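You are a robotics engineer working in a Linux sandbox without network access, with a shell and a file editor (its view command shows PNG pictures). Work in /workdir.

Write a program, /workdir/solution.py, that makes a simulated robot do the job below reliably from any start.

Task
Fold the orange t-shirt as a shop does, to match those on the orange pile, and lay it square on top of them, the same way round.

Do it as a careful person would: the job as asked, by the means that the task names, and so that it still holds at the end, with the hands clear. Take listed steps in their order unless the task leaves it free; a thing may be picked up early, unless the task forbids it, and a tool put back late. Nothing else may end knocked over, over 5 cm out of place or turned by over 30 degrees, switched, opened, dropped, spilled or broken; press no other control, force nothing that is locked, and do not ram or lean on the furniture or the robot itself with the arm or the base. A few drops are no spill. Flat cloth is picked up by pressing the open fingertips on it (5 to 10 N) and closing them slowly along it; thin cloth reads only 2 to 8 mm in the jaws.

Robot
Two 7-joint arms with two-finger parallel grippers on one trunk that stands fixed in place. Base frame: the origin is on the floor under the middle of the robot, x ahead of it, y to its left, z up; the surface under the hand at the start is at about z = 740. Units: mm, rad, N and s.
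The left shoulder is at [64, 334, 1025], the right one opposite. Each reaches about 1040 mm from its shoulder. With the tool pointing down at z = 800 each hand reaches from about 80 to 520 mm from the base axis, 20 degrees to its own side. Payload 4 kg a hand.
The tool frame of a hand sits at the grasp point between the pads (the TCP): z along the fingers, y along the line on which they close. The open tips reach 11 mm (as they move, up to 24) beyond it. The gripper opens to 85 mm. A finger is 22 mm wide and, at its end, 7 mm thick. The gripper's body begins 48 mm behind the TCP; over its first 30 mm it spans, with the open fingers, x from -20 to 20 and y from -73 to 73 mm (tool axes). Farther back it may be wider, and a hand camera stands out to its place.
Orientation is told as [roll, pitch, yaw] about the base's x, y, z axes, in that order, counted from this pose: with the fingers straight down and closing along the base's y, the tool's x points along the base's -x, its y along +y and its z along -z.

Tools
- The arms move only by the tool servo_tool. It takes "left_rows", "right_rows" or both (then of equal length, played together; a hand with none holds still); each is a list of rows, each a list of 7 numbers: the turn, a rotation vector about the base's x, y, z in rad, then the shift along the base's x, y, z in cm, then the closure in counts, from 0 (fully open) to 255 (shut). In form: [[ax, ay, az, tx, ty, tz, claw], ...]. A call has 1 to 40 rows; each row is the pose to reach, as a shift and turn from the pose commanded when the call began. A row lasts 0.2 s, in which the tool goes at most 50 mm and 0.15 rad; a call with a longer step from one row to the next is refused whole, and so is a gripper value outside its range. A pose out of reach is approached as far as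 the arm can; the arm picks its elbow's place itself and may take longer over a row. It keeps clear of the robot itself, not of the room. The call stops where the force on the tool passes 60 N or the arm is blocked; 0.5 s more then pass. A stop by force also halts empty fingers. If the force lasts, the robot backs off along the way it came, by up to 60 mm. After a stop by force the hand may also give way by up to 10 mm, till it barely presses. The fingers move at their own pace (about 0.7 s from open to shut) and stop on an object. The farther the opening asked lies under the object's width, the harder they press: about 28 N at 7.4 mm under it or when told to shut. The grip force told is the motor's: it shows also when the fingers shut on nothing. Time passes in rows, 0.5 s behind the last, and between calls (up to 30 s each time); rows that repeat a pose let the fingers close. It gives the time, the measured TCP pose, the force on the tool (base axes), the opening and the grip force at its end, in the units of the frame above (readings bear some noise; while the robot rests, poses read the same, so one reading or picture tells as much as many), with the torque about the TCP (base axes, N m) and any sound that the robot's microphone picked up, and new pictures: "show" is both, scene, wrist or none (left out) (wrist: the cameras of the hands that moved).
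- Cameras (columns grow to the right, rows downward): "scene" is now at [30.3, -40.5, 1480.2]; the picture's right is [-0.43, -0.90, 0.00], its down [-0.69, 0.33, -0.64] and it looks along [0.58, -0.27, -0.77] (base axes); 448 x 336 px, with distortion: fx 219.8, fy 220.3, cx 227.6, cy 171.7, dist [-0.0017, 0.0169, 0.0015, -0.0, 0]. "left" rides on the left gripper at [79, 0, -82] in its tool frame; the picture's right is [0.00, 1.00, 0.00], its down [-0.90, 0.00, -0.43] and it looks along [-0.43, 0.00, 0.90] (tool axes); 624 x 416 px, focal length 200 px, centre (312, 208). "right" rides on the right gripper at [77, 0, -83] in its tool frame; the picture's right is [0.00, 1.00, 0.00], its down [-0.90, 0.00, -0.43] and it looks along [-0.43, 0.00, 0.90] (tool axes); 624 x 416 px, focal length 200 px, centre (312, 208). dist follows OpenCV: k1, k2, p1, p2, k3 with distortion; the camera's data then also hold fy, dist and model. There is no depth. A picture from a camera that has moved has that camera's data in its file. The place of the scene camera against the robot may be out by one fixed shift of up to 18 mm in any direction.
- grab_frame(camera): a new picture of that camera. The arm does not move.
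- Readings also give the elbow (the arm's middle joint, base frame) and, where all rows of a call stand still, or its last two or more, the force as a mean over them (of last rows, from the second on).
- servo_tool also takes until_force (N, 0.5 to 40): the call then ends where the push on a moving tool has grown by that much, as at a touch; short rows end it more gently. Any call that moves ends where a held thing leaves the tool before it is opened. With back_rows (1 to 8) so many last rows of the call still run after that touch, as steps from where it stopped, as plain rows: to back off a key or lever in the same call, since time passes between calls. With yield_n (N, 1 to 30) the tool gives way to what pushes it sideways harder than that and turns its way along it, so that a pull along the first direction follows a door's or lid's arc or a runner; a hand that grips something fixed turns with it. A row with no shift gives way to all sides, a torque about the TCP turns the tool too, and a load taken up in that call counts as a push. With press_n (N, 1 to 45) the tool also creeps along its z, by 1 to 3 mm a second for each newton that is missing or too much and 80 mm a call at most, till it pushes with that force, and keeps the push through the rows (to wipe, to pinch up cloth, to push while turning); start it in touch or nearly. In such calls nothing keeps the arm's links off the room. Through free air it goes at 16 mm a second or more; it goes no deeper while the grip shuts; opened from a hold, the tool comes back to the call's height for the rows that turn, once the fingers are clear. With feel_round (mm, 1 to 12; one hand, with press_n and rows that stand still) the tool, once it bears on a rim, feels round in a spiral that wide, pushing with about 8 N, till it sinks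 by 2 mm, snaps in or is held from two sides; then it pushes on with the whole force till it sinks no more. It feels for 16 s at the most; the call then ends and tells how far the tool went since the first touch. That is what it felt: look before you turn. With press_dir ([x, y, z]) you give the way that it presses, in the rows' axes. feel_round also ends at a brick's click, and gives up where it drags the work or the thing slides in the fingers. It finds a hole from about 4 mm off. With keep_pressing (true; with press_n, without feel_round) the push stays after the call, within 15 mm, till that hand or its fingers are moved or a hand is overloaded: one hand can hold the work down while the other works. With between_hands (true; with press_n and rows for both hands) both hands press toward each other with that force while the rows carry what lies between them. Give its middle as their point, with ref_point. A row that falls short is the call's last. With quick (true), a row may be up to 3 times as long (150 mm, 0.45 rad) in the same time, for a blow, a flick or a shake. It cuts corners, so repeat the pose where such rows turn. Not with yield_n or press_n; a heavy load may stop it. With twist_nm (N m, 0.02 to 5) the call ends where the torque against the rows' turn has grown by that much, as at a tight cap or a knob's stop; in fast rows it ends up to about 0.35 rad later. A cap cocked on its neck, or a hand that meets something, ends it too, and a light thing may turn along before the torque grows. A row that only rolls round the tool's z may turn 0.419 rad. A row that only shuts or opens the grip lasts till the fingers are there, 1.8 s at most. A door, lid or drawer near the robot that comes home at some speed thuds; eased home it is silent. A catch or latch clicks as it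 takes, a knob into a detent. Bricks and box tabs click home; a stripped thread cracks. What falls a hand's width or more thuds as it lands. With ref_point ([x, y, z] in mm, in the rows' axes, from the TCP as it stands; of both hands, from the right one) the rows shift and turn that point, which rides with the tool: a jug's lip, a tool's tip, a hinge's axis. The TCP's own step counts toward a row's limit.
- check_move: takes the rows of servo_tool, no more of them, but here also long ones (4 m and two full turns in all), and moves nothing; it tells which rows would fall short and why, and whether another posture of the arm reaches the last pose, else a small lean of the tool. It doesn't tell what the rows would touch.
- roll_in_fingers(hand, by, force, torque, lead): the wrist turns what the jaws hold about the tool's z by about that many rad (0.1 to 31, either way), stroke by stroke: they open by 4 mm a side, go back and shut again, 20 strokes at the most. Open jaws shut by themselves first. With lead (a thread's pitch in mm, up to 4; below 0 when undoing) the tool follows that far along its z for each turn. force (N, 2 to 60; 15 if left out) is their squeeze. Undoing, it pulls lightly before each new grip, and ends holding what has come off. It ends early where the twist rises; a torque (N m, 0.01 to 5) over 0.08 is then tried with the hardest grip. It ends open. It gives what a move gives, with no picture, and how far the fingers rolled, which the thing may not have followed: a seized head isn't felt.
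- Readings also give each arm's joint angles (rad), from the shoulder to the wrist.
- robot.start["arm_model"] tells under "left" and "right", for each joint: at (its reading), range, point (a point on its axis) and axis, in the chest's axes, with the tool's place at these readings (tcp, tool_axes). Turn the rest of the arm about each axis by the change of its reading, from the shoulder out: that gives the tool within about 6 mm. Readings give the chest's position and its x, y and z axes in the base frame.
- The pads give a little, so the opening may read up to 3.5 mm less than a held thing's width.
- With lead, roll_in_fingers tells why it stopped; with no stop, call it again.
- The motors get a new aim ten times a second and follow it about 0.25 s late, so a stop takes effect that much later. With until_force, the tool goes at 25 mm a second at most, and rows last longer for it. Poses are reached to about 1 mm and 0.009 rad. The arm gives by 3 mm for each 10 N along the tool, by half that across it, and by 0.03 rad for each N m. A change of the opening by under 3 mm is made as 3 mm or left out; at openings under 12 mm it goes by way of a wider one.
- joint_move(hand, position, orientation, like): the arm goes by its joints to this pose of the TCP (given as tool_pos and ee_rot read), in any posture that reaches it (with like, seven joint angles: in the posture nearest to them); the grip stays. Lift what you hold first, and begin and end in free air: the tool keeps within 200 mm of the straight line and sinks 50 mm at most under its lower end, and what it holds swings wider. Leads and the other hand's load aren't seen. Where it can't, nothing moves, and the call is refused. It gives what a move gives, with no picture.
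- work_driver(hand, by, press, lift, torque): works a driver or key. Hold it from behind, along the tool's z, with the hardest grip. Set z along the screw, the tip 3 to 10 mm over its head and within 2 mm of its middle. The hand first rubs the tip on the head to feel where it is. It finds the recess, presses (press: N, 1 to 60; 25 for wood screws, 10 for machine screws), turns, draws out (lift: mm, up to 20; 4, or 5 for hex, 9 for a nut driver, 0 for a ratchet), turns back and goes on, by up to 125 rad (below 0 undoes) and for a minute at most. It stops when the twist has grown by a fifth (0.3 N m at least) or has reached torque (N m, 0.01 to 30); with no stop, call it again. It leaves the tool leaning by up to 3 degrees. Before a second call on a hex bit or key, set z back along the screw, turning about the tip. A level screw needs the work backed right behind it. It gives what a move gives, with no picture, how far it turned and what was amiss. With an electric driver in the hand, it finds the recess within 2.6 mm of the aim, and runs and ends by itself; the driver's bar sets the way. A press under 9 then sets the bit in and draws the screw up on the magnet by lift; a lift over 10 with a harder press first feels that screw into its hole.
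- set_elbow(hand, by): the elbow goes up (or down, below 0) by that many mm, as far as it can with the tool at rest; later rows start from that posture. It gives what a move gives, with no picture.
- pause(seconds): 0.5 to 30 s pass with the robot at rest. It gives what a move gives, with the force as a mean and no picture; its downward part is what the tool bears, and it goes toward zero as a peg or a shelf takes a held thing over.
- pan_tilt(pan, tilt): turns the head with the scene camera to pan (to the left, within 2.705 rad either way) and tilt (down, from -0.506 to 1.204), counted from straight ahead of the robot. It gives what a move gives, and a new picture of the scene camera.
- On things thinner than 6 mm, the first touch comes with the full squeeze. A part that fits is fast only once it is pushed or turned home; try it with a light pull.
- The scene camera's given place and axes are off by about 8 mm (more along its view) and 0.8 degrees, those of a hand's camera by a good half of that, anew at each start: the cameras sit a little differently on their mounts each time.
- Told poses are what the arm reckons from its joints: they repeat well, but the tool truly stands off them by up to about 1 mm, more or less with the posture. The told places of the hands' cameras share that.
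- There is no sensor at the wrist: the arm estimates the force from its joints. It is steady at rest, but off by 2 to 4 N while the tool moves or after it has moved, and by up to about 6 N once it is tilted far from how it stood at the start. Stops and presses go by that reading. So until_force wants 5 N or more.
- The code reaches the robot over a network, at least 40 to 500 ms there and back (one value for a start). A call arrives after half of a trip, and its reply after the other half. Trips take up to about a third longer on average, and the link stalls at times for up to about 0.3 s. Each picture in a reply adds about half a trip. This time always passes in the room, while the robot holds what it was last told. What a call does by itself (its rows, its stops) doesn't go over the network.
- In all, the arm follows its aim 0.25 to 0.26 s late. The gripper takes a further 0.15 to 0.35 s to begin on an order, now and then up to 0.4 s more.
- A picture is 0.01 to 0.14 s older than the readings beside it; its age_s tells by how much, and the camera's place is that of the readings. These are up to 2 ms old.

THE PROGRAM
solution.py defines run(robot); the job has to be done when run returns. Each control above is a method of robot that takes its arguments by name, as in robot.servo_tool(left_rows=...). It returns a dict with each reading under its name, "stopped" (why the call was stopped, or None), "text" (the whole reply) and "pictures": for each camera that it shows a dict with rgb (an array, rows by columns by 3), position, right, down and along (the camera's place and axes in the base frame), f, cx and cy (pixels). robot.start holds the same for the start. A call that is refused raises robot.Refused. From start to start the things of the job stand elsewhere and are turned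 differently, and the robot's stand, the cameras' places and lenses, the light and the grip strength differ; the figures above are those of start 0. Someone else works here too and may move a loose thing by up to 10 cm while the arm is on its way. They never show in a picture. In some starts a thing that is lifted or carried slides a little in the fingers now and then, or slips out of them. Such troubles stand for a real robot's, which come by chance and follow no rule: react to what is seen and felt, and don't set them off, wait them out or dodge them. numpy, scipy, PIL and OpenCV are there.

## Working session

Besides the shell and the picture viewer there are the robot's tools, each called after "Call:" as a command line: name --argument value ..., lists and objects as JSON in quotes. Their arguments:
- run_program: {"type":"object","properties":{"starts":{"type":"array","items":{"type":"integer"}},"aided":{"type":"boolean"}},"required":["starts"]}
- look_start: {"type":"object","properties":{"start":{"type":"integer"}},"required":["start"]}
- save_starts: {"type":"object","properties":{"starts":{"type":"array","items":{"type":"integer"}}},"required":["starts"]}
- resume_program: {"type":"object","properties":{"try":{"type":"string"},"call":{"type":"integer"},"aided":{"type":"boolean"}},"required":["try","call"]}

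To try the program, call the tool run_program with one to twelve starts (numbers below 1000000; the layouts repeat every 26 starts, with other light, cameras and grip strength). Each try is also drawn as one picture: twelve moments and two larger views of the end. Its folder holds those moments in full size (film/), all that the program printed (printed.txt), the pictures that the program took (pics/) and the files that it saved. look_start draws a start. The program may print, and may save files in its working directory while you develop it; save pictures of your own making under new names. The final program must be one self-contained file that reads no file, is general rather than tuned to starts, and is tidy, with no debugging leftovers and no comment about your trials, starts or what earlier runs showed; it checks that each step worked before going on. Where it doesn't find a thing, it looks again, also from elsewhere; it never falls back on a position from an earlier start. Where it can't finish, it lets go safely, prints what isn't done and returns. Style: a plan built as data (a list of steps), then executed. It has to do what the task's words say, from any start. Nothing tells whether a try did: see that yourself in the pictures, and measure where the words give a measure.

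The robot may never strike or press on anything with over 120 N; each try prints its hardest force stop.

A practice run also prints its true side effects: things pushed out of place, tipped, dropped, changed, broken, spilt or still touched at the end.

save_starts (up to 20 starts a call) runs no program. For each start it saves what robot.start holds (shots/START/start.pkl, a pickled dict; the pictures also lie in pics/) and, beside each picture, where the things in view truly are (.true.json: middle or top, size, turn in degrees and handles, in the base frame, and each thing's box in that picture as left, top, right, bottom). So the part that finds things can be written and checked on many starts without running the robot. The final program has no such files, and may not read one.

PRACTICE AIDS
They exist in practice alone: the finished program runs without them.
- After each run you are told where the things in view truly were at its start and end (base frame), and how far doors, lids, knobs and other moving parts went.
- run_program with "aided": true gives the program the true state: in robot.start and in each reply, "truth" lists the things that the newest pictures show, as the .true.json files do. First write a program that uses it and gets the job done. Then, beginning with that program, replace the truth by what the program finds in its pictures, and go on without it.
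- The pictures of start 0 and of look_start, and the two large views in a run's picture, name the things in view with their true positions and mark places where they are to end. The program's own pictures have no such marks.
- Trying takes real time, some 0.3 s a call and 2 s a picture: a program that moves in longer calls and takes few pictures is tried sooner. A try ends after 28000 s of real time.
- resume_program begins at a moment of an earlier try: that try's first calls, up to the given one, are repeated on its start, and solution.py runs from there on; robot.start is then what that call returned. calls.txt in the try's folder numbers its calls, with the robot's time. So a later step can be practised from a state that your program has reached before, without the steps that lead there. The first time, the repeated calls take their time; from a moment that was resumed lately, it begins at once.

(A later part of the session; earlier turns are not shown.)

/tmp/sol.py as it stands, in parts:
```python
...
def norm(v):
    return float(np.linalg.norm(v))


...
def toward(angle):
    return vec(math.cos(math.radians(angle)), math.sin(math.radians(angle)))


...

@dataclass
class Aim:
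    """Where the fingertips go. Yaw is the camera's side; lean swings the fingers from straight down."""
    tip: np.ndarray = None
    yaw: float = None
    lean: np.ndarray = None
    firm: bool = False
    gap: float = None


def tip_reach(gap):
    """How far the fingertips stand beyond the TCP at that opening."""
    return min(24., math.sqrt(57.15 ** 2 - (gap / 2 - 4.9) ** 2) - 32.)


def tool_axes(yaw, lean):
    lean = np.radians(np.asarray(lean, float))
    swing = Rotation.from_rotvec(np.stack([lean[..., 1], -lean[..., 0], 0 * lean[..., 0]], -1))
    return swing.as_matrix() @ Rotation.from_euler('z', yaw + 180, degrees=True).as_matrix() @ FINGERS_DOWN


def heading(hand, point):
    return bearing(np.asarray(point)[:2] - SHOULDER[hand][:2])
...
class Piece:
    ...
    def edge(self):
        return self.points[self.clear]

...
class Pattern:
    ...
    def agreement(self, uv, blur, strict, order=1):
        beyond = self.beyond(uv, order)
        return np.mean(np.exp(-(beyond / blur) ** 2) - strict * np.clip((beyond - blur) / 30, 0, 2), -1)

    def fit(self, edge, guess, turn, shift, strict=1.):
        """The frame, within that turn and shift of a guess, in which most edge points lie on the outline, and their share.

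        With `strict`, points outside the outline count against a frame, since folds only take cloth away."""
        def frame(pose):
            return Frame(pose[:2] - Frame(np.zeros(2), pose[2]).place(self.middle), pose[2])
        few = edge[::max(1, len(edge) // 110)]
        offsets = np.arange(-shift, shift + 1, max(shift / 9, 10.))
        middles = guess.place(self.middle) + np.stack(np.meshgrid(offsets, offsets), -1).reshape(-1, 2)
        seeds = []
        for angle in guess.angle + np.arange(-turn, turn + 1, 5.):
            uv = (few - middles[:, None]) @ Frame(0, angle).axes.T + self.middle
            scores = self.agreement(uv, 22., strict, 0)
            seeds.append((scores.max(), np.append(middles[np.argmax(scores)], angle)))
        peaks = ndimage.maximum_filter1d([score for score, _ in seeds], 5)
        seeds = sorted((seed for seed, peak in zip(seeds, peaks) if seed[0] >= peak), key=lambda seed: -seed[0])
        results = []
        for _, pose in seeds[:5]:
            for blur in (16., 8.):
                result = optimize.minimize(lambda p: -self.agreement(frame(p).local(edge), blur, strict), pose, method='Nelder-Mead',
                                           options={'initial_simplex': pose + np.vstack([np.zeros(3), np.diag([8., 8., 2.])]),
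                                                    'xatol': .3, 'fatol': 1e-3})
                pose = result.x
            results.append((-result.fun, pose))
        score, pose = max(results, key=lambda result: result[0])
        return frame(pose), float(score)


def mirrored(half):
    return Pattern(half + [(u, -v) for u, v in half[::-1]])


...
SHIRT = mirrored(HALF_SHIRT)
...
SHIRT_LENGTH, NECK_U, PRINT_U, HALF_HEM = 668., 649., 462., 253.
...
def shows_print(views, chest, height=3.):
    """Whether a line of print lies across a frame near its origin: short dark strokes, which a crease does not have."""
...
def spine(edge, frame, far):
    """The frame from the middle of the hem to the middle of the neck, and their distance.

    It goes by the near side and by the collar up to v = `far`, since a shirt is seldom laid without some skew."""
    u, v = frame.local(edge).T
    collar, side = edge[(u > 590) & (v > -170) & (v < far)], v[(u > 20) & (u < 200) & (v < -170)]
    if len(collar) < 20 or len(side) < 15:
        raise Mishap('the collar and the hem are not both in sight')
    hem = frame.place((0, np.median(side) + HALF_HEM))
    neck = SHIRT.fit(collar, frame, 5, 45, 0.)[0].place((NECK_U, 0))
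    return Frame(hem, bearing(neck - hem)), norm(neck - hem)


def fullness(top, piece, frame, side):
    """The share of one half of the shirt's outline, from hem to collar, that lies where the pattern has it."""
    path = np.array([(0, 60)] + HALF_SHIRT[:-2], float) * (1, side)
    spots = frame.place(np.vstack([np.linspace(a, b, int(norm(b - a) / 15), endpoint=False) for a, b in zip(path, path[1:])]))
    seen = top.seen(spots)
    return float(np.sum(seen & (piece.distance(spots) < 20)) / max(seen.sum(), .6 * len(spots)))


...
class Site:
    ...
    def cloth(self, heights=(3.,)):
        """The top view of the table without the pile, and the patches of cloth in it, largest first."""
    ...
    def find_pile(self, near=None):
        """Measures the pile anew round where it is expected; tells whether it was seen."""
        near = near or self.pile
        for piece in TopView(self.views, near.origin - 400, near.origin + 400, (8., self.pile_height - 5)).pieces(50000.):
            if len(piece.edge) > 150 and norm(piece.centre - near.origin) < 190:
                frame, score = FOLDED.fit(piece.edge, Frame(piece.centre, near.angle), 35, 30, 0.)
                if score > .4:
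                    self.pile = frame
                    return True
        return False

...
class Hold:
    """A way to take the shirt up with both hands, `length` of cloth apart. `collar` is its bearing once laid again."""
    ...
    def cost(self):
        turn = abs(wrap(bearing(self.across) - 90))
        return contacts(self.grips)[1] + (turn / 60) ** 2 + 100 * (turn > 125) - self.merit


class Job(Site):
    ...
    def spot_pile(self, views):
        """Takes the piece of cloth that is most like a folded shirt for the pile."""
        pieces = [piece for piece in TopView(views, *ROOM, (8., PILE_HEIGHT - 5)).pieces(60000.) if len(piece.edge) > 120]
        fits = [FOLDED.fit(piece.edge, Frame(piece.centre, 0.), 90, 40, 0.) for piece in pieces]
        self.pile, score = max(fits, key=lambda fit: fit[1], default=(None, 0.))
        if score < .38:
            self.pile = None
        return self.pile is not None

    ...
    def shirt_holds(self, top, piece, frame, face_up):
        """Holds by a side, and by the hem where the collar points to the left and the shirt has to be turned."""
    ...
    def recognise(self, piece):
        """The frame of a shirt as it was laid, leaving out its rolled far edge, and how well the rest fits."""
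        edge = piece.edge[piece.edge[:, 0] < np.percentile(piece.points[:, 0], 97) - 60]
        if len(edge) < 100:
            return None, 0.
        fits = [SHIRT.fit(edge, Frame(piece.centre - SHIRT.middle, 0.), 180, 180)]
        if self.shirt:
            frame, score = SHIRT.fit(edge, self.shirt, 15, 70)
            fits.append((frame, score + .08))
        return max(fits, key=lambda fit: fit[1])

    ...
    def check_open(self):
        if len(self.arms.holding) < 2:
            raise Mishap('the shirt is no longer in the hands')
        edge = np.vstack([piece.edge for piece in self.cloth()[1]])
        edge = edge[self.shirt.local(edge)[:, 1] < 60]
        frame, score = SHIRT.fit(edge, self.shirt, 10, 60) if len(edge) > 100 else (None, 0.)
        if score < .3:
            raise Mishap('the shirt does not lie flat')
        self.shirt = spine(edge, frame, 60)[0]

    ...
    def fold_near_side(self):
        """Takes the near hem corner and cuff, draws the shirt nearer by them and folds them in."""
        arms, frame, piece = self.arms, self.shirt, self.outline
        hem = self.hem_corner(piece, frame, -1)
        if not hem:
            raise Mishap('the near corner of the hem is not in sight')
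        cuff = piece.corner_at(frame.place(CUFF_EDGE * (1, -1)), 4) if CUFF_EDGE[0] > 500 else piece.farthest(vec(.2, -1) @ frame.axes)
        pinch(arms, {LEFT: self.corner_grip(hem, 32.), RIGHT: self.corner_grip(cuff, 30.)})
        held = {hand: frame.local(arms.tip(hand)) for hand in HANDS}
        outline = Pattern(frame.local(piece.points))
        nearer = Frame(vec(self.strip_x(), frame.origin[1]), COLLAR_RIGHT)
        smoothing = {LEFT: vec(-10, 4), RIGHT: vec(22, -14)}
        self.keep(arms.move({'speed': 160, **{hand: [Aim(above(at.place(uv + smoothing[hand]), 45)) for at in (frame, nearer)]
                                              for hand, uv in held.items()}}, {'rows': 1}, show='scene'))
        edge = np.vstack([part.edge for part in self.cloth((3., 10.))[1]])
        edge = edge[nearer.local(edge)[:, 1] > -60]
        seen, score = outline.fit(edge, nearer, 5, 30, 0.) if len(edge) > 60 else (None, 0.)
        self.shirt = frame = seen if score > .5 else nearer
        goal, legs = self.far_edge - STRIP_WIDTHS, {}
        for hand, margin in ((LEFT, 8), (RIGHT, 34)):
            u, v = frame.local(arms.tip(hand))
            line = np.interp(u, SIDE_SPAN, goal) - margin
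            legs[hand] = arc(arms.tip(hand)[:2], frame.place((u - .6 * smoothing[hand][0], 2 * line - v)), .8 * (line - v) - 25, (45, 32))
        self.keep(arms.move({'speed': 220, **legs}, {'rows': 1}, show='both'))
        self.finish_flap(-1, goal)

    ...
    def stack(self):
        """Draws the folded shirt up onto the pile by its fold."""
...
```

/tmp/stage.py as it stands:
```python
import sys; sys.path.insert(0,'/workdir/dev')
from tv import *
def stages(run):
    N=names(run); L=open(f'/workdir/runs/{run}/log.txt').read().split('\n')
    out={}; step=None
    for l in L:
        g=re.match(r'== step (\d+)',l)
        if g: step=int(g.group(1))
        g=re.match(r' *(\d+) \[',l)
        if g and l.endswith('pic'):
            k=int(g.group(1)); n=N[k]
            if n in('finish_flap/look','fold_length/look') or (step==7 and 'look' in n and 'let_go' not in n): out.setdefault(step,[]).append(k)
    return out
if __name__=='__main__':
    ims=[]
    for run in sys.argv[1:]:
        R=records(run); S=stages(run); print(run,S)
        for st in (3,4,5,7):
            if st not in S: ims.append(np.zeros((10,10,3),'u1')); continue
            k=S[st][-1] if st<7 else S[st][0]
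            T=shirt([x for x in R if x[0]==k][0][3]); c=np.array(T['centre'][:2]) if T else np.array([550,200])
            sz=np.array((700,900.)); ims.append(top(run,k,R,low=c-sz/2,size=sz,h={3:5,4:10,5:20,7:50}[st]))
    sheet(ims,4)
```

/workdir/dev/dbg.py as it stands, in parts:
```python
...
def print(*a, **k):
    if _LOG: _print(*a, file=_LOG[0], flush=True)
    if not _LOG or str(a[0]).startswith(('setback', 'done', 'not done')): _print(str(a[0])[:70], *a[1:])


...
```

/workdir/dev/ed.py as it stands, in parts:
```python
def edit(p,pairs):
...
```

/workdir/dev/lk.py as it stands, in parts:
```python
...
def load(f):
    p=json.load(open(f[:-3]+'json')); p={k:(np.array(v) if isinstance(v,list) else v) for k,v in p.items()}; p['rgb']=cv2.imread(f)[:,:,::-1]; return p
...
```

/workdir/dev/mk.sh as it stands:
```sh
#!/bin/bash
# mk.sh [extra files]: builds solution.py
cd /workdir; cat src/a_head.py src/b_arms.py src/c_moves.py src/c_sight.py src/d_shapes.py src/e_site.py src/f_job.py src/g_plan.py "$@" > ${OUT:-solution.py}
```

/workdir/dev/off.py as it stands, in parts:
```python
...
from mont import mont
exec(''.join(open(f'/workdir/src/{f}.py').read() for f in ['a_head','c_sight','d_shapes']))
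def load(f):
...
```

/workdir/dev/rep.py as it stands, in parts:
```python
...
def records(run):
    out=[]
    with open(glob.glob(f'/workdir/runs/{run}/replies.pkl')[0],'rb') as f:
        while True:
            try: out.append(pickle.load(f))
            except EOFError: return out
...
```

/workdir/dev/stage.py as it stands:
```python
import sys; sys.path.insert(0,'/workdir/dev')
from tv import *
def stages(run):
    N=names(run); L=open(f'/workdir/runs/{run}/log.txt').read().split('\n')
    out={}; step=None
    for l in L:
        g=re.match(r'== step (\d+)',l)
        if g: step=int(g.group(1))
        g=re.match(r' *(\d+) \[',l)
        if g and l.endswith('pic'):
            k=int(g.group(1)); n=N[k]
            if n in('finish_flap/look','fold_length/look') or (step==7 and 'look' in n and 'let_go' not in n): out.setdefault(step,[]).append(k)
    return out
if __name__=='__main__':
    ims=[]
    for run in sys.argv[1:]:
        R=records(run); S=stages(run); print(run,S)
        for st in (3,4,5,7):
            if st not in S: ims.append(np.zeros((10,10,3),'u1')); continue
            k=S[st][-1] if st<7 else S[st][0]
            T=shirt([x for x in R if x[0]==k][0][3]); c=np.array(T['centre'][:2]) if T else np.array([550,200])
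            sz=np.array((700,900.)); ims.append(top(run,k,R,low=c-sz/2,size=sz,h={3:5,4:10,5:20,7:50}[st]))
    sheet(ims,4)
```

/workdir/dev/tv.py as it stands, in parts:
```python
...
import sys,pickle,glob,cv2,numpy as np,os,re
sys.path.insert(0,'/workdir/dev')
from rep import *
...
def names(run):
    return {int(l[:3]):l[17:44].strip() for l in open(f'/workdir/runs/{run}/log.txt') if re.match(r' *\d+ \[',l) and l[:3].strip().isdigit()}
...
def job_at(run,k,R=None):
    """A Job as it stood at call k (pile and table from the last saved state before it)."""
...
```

```bash
cd /workdir; python dev/tv.py 027_start7 027_start19 027_start20 2>&1 | tail -3;  sed -n '/^ 16 /,/^ 25 /p' runs/027_start7/log.txt | grep -v "pile" | cut -c1-180
```

```text
 16 [ 739| 61.7] open_out/look               l[537, 380, 1150] F1 g85.1 r[537, -180, 1150] F3 g85.1  pic
      T [[862, 515, 766], [690, 168, 752], [905, -187, 759], [497, 224, 742]] neck [670, -107, 742] open 0.56 top 791.0
      . fit (Fr(465,-460,-0.9) 0.771) 
      . fit (Fr(1105,376,-131.8) 0.565) 
      . shows_print True 
      . fullness 0.821 
      . choose_hold Hold(collar -90.0 merit 12 last=True span 555 ['l[901, 508]', 'r[558, 113]']) 
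 17 [ 745| 66.7] open_out/pinch              l[892, 534, 841] F1 g50.4 r[536, 107, 840] F2 g46.1  
 18 [ 748| 68.8] pinch/settle               set_elbow r[536, 107, 840] F2 g46.1  
 19 [ 808| 72.8] open_out/pinch              l[888, 510, 790] F2 g2.9 r[558, 113, 787] F2 g2.0  
 20 [ 896| 77.6] lay_away/lift               l[502, 407, 1485] F3 g2.9 r[500, -147, 1483] F2 g2.3  
 21 [1000| 85.2] open_out/lay_away           l[868, 408, 870] F1 g2.9 r[868, -147, 870] F3 g2.3  pic
      T [[871, 395, 849], [556, 413, 747], [376, -34, 741], [836, -121, 803]] neck [668, -154, 744] open 0.69 top 872.0
      . fit (Fr(794,398,-101.5) 0.455) 
      . fit (Fr(643,455,-88.2) 0.802) 
      . spine (Fr(798,397,-102.7) 605) 
== step 3 fold in the far side after call 21
 22 [1029| 87.5] _run_code/fold_far_side     l[857, 412, 788] F1 g2.9 r[734, -114, 788] F2 g2.0  pic
      T [[859, 399, 768], [556, 413, 747], [376, -34, 741], [788, -111, 756]] neck [667, -155, 744] open 0.66 top 793.0
      . border [120, 149] 
 23 [1054| 89.3] fold_far_side/finish_flap   l[869, 410, 780] F1 g2.9 r[729, -113, 780] F1 g2.0  
 24 [1112| 93.7] finish_flap/look            l[643, 381, 1150] F1 g85.1 r[643, -180, 1150] F2 g85.1  pic
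      T [[905, 404, 755], [556, 413, 747], [376, -34, 741], [789, -110, 755]] neck [668, -156, 744] open 0.67 top 784.0
      . fit (Fr(792,403,-100.7) 0.332) 
      . fit (Fr(637,461,-87.2) 0.814) 
      . spine (Fr(798,402,-102.3) 603) 
      . border [127, 148] 
      . shows_print True 
setback: the shirt lies face up
 25 [1114| 95.8] _run_code/let_go            l[643, 380, 1150] F1 g85.1 r[643, -180, 1150] F2 g85.1  
```

View /tmp/m.png

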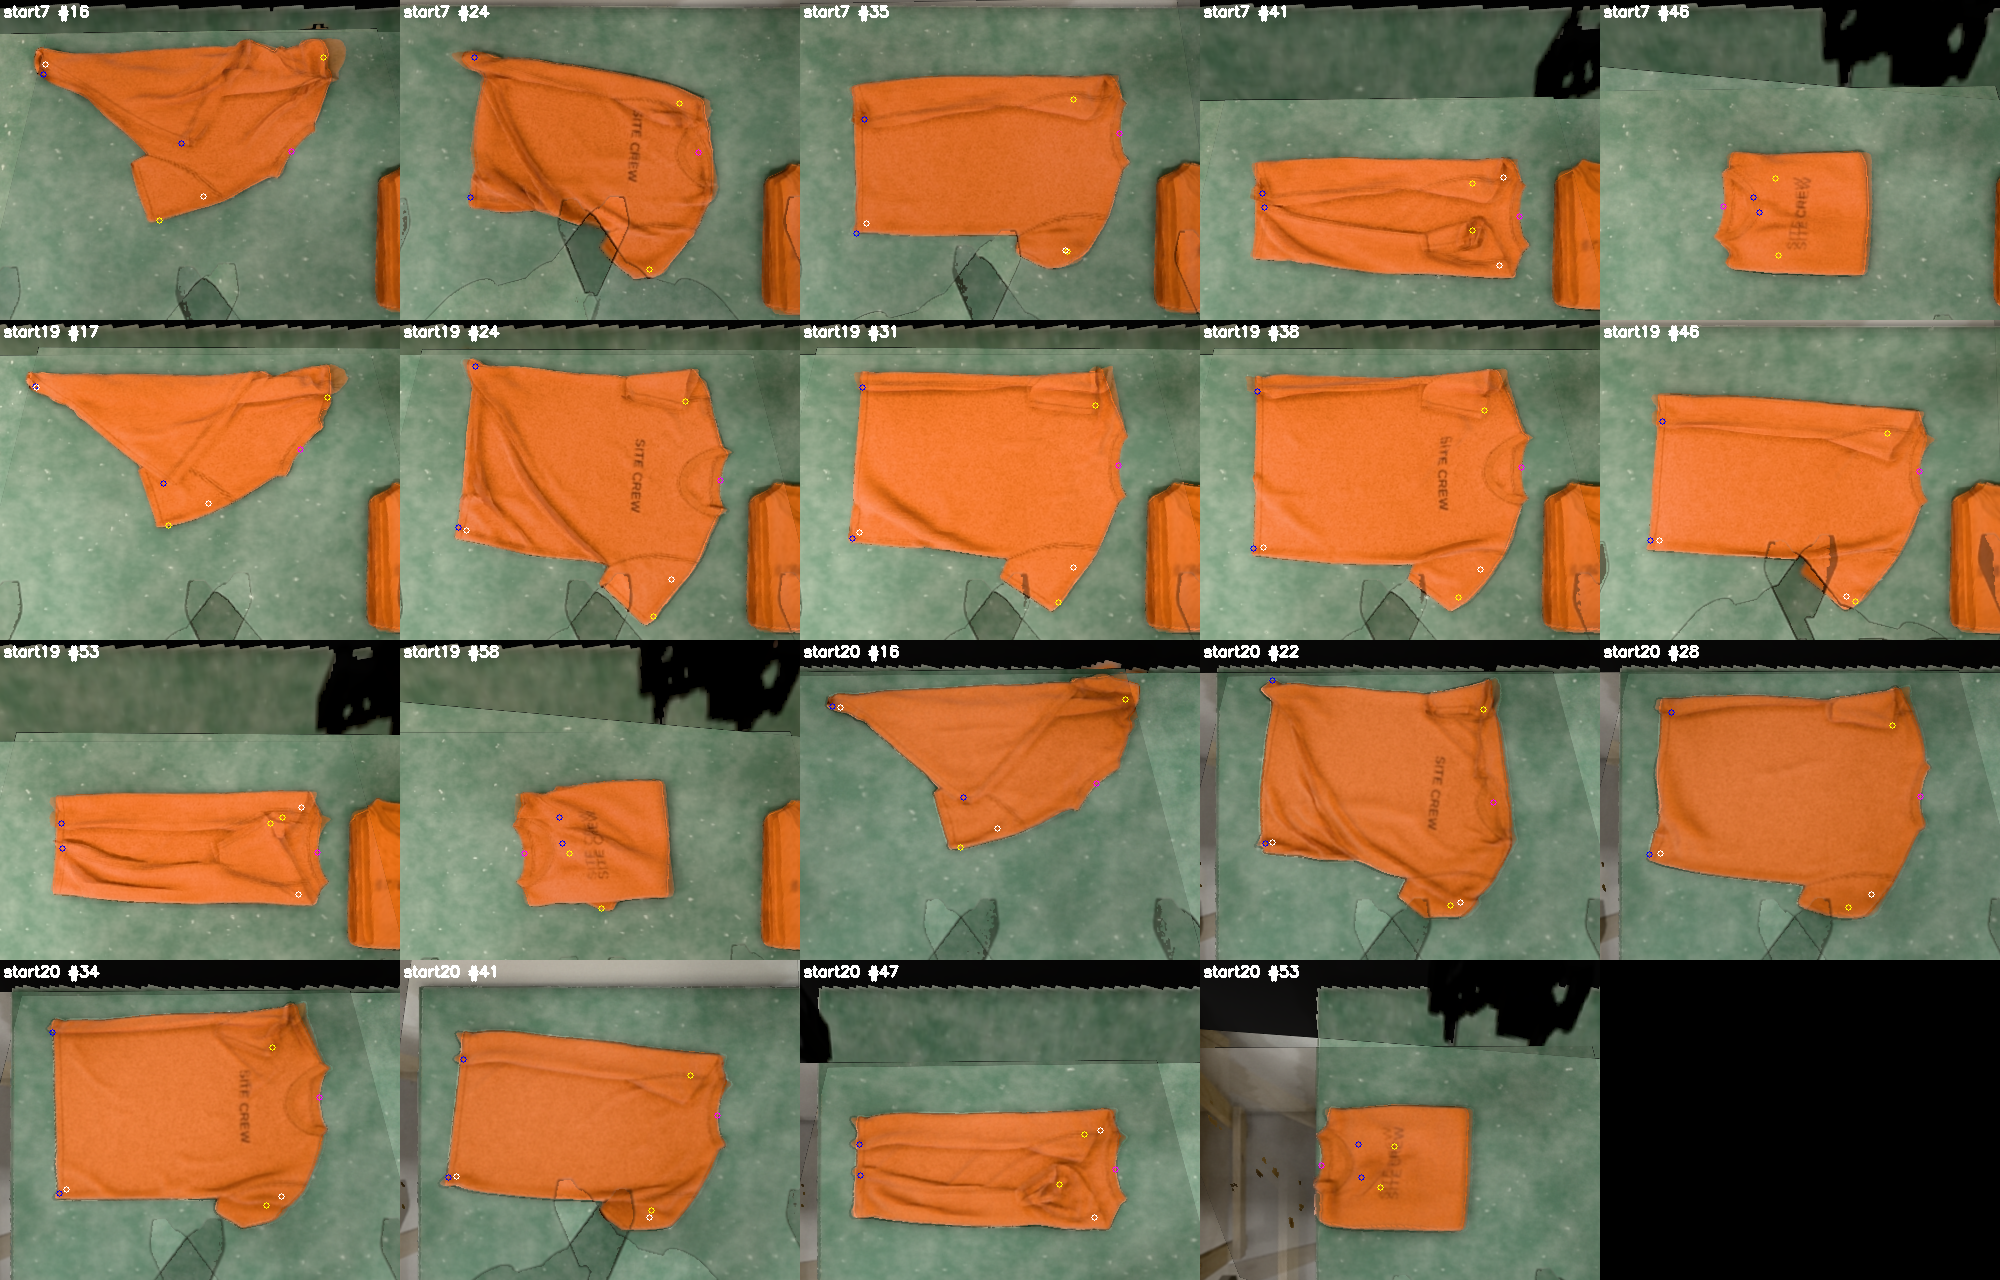

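```bash
cd /workdir; cat dev/ed.py; cp -r src /tmp/src_027; python - <<'E'
import sys; sys.path.insert(0,'/workdir/dev')
from ed import edit
edit('d_shapes',[
(('@dataclass\nclass Frame:','@dataclass\nclass Corner:'),'''@dataclass
class Frame:
    """A shirt's own axes on the table: u runs toward the collar, v across it, `skew` off square where the cloth is sheared."""
    origin: np.ndarray
    angle: float
    skew: float = 0.

    @property
    def axes(self):
        return np.array([toward(self.angle), toward(self.angle + 90 + self.skew)])

    def place(self, uv):
        return self.origin + np.asarray(uv, float) @ self.axes

    def moved(self, uv, turn=0.):
        return Frame(self.place(uv), self.angle + turn, self.skew)

    def local(self, xy):
        return (np.asarray(xy, float)[..., :2] - self.origin) @ np.linalg.inv(self.axes)


'''),
(('    def fit(self, edge, guess','def mirrored'),'''    def fit(self, edge, guess, turn, shift, loose=False):
        """The frame, within that turn and shift of a guess, in which most edge points lie on the outline, and their share.

        `loose` cloth may be sheared, and points outside the outline count against it, since folds only take cloth away."""
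        def frame(pose):
            axes = Frame(np.zeros(2), *pose[2:])
            return replace(axes, origin=pose[:2] - axes.place(self.middle))

        def misfit(pose, blur):
            return (frame(pose).skew / 60) ** 2 - self.agreement(frame(pose).local(edge), blur, loose)
        few = edge[::max(1, len(edge) // 110)]
        offsets = np.arange(-shift, shift + 1, max(shift / 9, 10.))
        middles = guess.place(self.middle) + np.stack(np.meshgrid(offsets, offsets), -1).reshape(-1, 2)
        seeds = []
        for angle in guess.angle + np.arange(-turn, turn + 1, 5.):
            tries = []
            for shape in [(angle, -10.), (angle, 0.), (angle, 10.)] if loose else [(angle,)]:
                scores = self.agreement(Frame(np.zeros(2), *shape).local(few - middles[:, None]) + self.middle, 22., loose, 0)
                tries.append((scores.max(), np.append(middles[np.argmax(scores)], shape)))
            seeds.append(max(tries, key=lambda seed: seed[0]))
        peaks = ndimage.maximum_filter1d([score for score, _ in seeds], 5)
        seeds = sorted((seed for seed, peak in zip(seeds, peaks) if seed[0] >= peak), key=lambda seed: -seed[0])
        results = []
        for _, pose in seeds[:5]:
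            steps = np.vstack([np.zeros(len(pose)), np.diag([8., 8., 2., 3.][:len(pose)])])
            for blur in (16., 8.):
                result = optimize.minimize(misfit, pose, (blur,), 'Nelder-Mead',
                                           options={'initial_simplex': pose + steps, 'xatol': .3, 'fatol': 1e-3})
                pose = result.x
            results.append((-result.fun, pose))
        score, pose = max(results, key=lambda result: result[0])
        return frame(pose), float(score)


'''),
('neck = SHIRT.fit(collar, frame, 5, 45, 0.)[0].place((NECK_U, 0))','neck = SHIRT.fit(collar, frame, 5, 45)[0].place((NECK_U, 0))')])
import re
for f in ('e_site','f_job'):
    s=open(f'/workdir/src/{f}.py').read()
    s=re.sub(r'(\.fit\(.*?\d+), 0\.\)',r'\1)',s) if 0 else s
    s=s.replace('35, 30, 0.)','35, 30)').replace('90, 40, 0.)','90, 40)').replace('nearer, 5, 30, 0.)','nearer, 5, 30)')
    s=s.replace('0.), 180, 180)]','0.), 180, 180, True)]').replace('self.shirt, 15, 70)','self.shirt, 15, 70, True)').replace('self.shirt, 10, 60)','self.shirt, 10, 60, True)')
    open(f'/workdir/src/{f}.py','w').write(s)
E
grep -n "\.fit(" src/*.py | cut -c1-170
cat > /tmp/rec.py <<'E'
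import sys,time; sys.path.insert(0,'/workdir/dev')
from tv import *
ims=[]
for run in sys.argv[1:]:
    R=records(run); N=names(run)
    for k in [k for k,n in N.items() if n=='open_out/look']:
        j=job_at(run,k,R); j.shirt=None; T=j.truth
        top_,(piece,*_)=j.cloth(); t0=time.time()
        if piece.area<.45*m.SHIRT.area: continue
        fr,sc=j.recognise(piece)
        if fr is None: continue
        H=np.array(T['own_corners'])[:,:2]; err=[min(np.linalg.norm(H[:2]-fr.place((0,s*240)),axis=1)) for s in(1,-1)]
        up=m.shows_print(j.views,fr.moved((m.PRINT_U,0)))
        holds=sorted(j.shirt_holds(top_,piece,fr,up),key=m.Hold.cost)
        print(run[9:],k,'area %.2f score %.2f angle %.0f skew %.0f hem err %3.0f %3.0f neck err %3.0f full %.2f %.2f up %d'%(piece.area/m.SHIRT.area,sc,fr.angle,fr.skew,*err,np.linalg.norm(fr.place((649,0))-T['neck'][:2]),m.fullness(top_,piece,fr,1),m.fullness(top_,piece,fr,-1),up),['%.0f%s'%(h.cost(),'L'*int(h.last)) for h in holds],'%.1fs'%(time.time()-t0))
E
OMP_NUM_THREADS=1 python /tmp/rec.py 027_start{0,3,4,6,7,8} > /tmp/a.txt & OMP_NUM_THREADS=1 python /tmp/rec.py 027_start{12,13,17,19,20,21} > /tmp/b.txt; wait; cat /tmp/a.txt /tmp/b.txt
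```

```text
def edit(p,pairs):
    p='/workdir/src/'+p+'.py'; s=open(p).read()
    for a,b in pairs:
        if isinstance(a,tuple):
            i=s.index(a[0]); j=s.index(a[1],i) if a[1] else len(s); s=s[:i]+b+s[j:]
        else:
            assert a in s,(p,a); s=s.replace(a,b)
    open(p,'w').write(s)
src/d_shapes.py:185:    neck = SHIRT.fit(collar, frame, 5, 45)[0].place((NECK_U, 0))
src/e_site.py:57:                frame, score = FOLDED.fit(piece.edge, Frame(piece.centre, near.angle), 35, 30)
src/f_job.py:53:        fits = [FOLDED.fit(piece.edge, Frame(piece.centre, 0.), 90, 40) for piece in pieces]
src/f_job.py:240:        fits = [SHIRT.fit(edge, Frame(piece.centre - SHIRT.middle, 0.), 180, 180, True)]
src/f_job.py:242:            frame, score = SHIRT.fit(edge, self.shirt, 15, 70, True)
src/f_job.py:292:        frame, score = SHIRT.fit(edge, self.shirt, 10, 60, True) if len(edge) > 100 else (None, 0.)
src/f_job.py:325:        frame, score = SHIRT.fit(piece.edge[self.shirt.local(piece.edge)[:, 1] < 100], self.shirt, 10, 60, True)
src/f_job.py:355:        seen, score = outline.fit(edge, nearer, 5, 30) if len(edge) > 60 else (None, 0.)
0 17 area 0.62 score 0.60 angle -132 skew -2 hem err 489  38 neck err   6 full 0.36 0.84 up 0 ['-9'] 0.5s
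0 23 area 0.87 score 0.67 angle -93 skew 3 hem err  32  12 neck err  84 full 0.24 1.00 up 1 ['-14L', '2'] 0.7s
3 16 area 0.55 score 0.74 angle -128 skew 1 hem err 484  28 neck err   4 full 0.27 0.87 up 0 ['-8'] 0.5s
3 23 area 0.89 score 0.46 angle -99 skew 7 hem err  98  15 neck err  74 full 0.38 0.91 up 1 ['-13L'] 0.6s
3 34 area 0.47 score 0.41 angle -52 skew -2 hem err  21 109 neck err 204 full 0.27 0.48 up 0 ['5'] 0.8s
3 63 area 0.54 score 0.47 angle 58 skew 1 hem err 148  36 neck err 235 full 0.43 0.37 up 0 ['2'] 0.5s
3 71 area 0.56 score 0.52 angle 59 skew -5 hem err 143   9 neck err 243 full 0.48 0.43 up 0 ['1'] 0.7s
3 79 area 0.55 score 0.51 angle 56 skew -7 hem err 170  48 neck err 242 full 0.49 0.45 up 0 ['0'] 0.8s
4 34 area 0.69 score 0.75 angle 141 skew -0 hem err  27 497 neck err   2 full 0.94 0.46 up 0 ['-0'] 0.7s
4 44 area 0.87 score 0.64 angle 90 skew -1 hem err   9  65 neck err  10 full 0.99 0.36 up 1 ['-26', '-11', '-0', '32'] 1.0s
4 51 area 0.84 score 0.39 angle -5 skew 8 hem err  73  31 neck err  57 full 0.28 0.58 up 0 ['-4', '8485'] 0.7s
4 59 area 0.90 score 0.42 angle -105 skew 5 hem err  42  84 neck err  45 full 0.53 0.75 up 1 ['-11L', '156'] 0.7s
4 67 area 0.83 score 0.51 angle -107 skew 4 hem err 119 138 neck err   4 full 0.44 0.72 up 0 ['-8'] 0.7s
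4 76 area 0.76 score 0.46 angle -107 skew 4 hem err 157 185 neck err   5 full 0.25 0.52 up 1 [] 0.6s
4 84 area 0.68 score 0.44 angle -102 skew 3 hem err 276 161 neck err  14 full 0.19 0.59 up 0 [] 0.5s
6 23 area 0.67 score 0.70 angle -142 skew 1 hem err 513  43 neck err   3 full 0.43 0.81 up 0 ['-6'] 0.7s
6 29 area 0.91 score 0.70 angle -100 skew 3 hem err  73   4 neck err  21 full 0.35 0.97 up 1 ['-13L'] 0.6s
7 16 area 0.59 score 0.58 angle -129 skew -1 hem err 494  54 neck err   6 full 0.27 0.85 up 0 ['-8'] 0.5s
8 22 area 0.67 score 0.73 angle -141 skew 0 hem err 496  30 neck err   2 full 0.53 0.91 up 0 ['-8'] 0.7s
8 28 area 0.88 score 0.72 angle -103 skew 6 hem err 106   9 neck err  19 full 0.44 0.99 up 1 ['-13L'] 0.7s
12 17 area 0.65 score 0.77 angle -137 skew -0 hem err 501  23 neck err   1 full 0.36 0.86 up 0 ['-9'] 0.5s
12 24 area 0.89 score 0.67 angle -97 skew 7 hem err  50  10 neck err  36 full 0.28 0.99 up 1 ['-14L', '1'] 0.7s
12 30 area 0.89 score 0.51 angle -91 skew 2 hem err  91  18 neck err   9 full 0.20 0.88 up 0 ['-10', '4'] 0.6s
12 36 area 0.89 score 0.52 angle -90 skew 2 hem err  68  24 neck err  15 full 0.25 0.84 up 1 ['-12L', '2'] 0.7s
13 17 area 0.68 score 0.72 angle -142 skew 1 hem err 490  32 neck err   5 full 0.55 0.84 up 0 ['-8'] 0.6s
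13 24 area 0.83 score 0.61 angle -95 skew -1 hem err 122   6 neck err 107 full 0.12 0.94 up 1 ['-13L'] 0.7s
17 23 area 0.47 score 0.55 angle -56 skew 7 hem err  56  10 neck err 195 full 0.24 0.72 up 0 ['-7', '17'] 1.0s
17 33 area 0.71 score 0.54 angle -76 skew 10 hem err 159  18 neck err  28 full 0.00 0.99 up 0 ['-12'] 0.6s
17 39 area 0.96 score 0.54 angle -93 skew 4 hem err  38  13 neck err  12 full 0.51 1.00 up 1 ['-14L', '4'] 0.8s
19 17 area 0.51 score 0.63 angle -124 skew -4 hem err 489  28 neck err   7 full 0.22 0.84 up 0 ['-8'] 0.9s
19 24 area 0.92 score 0.74 angle -101 skew 5 hem err  59  15 neck err  22 full 0.38 1.00 up 1 ['-14L', '0'] 0.7s
19 31 area 0.91 score 0.49 angle -97 skew 4 hem err 109   6 neck err  17 full 0.19 0.99 up 0 ['-12'] 0.6s
19 38 area 0.94 score 0.48 angle -93 skew 2 hem err  77  23 neck err   9 full 0.25 0.94 up 1 ['-13L', '2'] 0.6s
20 16 area 0.58 score 0.62 angle -128 skew -4 hem err 503  37 neck err  12 full 0.29 0.89 up 0 ['-9'] 0.5s
20 22 area 0.85 score 0.51 angle -102 skew 6 hem err  74  25 neck err  66 full 0.22 0.97 up 1 ['-13L'] 0.6s
20 28 area 0.91 score 0.55 angle -97 skew 0 hem err 102  21 neck err   6 full 0.30 0.94 up 0 ['-11'] 0.6s
20 34 area 0.91 score 0.45 angle -90 skew 1 hem err  74   6 neck err  12 full 0.38 0.78 up 1 ['-11L', '1'] 0.8s
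21 16 area 0.51 score 0.59 angle -123 skew -2 hem err 456  37 neck err   3 full 0.22 0.80 up 0 ['-8'] 0.5s
21 23 area 0.83 score 0.52 angle -94 skew -0 hem err  51  50 neck err 107 full 0.13 0.94 up 1 ['-13L'] 0.7s
21 39 area 0.93 score 0.36 angle -92 skew 3 hem err  72   6 neck err  22 full 0.17 0.71 up 1 ['-10L', '4'] 0.8s
```

```bash
cd /workdir; for n in 0 6 7 8 12 13 17 19 20 21; do echo -n "$n: "; awk '/== step 3/{s=""} /== step 5/{print s; exit} /border|straight/{ $1=""; s=s $0}' runs/027_start$n/log.txt | sed 's/border//g'; done; for n in 0 6 7 12 13 17 19 20 21; do echo -n "$n: "; awk '/== step 5/{f=1} /== step 6/{print s; exit} f&&/border|straight/{ $1=""; s=s $0}' runs/027_start$n/log.txt | sed 's/border//g'; done
python - <<'E'
import sys; sys.path.insert(0,'/workdir/dev')
from tv import *
from stage import stages
for n in (0,6,7,12,13,17,19,20,21):
    run=f'027_start{n}'; R=records(run); S=stages(run); k=S[5][-1]; j=job_at(run,k,R); T=j.truth
    st=pickle.load(open(f'/workdir/runs/{run}/state_{k}.pkl','rb'))[1]['job'] if os.path.exists(f'/workdir/runs/{run}/state_{k}.pkl') else None
    f=j.packet; c=f.local(np.array(T['corners'])); c=c[np.argsort(c[:,0])]
    print(n,'len %.0f'%j.packet_length,'fold corners',(c[:2]+(j.packet_length/2,0)).round().tolist(),'shoulders',(c[2:]+(j.packet_length/2,0)).round().tolist(),'neck',(f.local(T['neck'])+(j.packet_length/2,0)).round())
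E
```

```text
0:   [161, 154]  [134, 156]  [-127, -141]  [129, 146]  [-134, -139] straight (Fr(508,388,-89.3) [263, 285])  [-9, 12]
6:   [152, 158]  [141, 153]  [-154, -166]  [129, 170]  [-124, -131] straight (Fr(530,573,-89.5) [253, 302])  [-3, -1]
7:   [162, 157]  [137, 142]  [-149, -155]  [126, 137]  [-125, -158] straight (Fr(522,415,-92.3) [251, 296])  [-2, -10]
8:   [149, 151]  [133, 150]  [-149, -141]  [125, 146]  [-136, -143] straight (Fr(575,506,-96.6) [261, 289])  [-3, -6]
12:   [154, 156]  [138, 152]  [-140, -150]  [130, 143]  [-132, -140] straight (Fr(528,415,-90.6) [262, 283])  [-1, 1]
13:   [166, 167]  [127, 143]  [-150, -164]  [120, 142]  [-154, -132] straight (Fr(508,431,-87.6) [273, 274])  [-2, 6] (ignored): the sides are not folded in straight
17:   [157, 164]  [133, 148]  [-142, -164]  [125, 143]  [-138, -140] straight (Fr(518,641,-90.2) [262, 282])  [-4, 3]
19:   [150, 156]  [141, 151]  [-135, -172]  [134, 146]  [-123, -133] straight (Fr(530,507,-90.4) [257, 279])  [-2, -1]
20:   [148, 140]  [150, 148]  [-124, -165]  [143, 143]  [-118, -149] straight (Fr(527,249,-90.7) [261, 292])  [-3, 2]
21:   [160, 160]  [148, 148]  [-120, -156]  [141, 141]  [-120, -154] straight (Fr(531,454,-91.8) [260, 295])  [2, -4]
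0:   [-24, -17]  [142, 142]  [-152, -134] straight (Fr(518,205,92.7) [294, 276])  [-174, -178]
6:   [130, 156]  [-145, -143] straight (Fr(545,192,93.6) [275, 299])  [-162, -165]
7:   [145, 145]  [-153, -136] straight (Fr(512,174,89.7) [298, 282])  [-173, -171]
12:   [150, 142]  [-148, -134] straight (Fr(522,191,90.0) [298, 276])  [-165, -165]
13:   [-28, -19]  [132, 141]  [-150, -130] straight (Fr(532,230,95.7) [283, 271])  [-165, -163]
17:   [140, 145]  [-147, -146] straight (Fr(519,270,90.4) [287, 291])  [-176, -175]
19:   [130, 146]  [-158, -134] straight (Fr(537,197,94.2) [289, 280])  [-176, -175]
20:   [-6, 0]  [149, 146]  [-151, -146] straight (Fr(524,157,89.6) [300, 292])  [-182, -175]
21:   [144, 145]  [-154, -140] straight (Fr(524,178,90.0) [298, 285])  [-167, -167]
0 len 373 fold corners [[5.0, -138.0], [9.0, 145.0]] shoulders [[351.0, 120.0], [361.0, -133.0]] neck [366.  21.]
6 len 350 fold corners [[2.0, -144.0], [3.0, 126.0]] shoulders [[331.0, -119.0], [332.0, 135.0]] neck [296.  27.]
7 len 364 fold corners [[11.0, 146.0], [16.0, -143.0]] shoulders [[332.0, -148.0], [347.0, 123.0]] neck [356. -20.]
12 len 361 fold corners [[5.0, -144.0], [15.0, 140.0]] shoulders [[327.0, 119.0], [348.0, -130.0]] neck [301.  -7.]
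13 len 343 fold corners [[3.0, -138.0], [12.0, 138.0]] shoulders [[322.0, -111.0], [326.0, 139.0]] neck [294.  17.]
17 len 364 fold corners [[1.0, 134.0], [9.0, -139.0]] shoulders [[343.0, 143.0], [346.0, -133.0]] neck [357.   6.]
19 len 366 fold corners [[0.0, -138.0], [8.0, 141.0]] shoulders [[347.0, -131.0], [348.0, 135.0]] neck [353.  10.]
20 len 383 fold corners [[-3.0, -142.0], [12.0, 146.0]] shoulders [[336.0, -145.0], [358.0, 128.0]] neck [359. -10.]
21 len 357 fold corners [[3.0, -141.0], [12.0, 144.0]] shoulders [[323.0, -142.0], [329.0, 126.0]] neck [342.  -8.]
```

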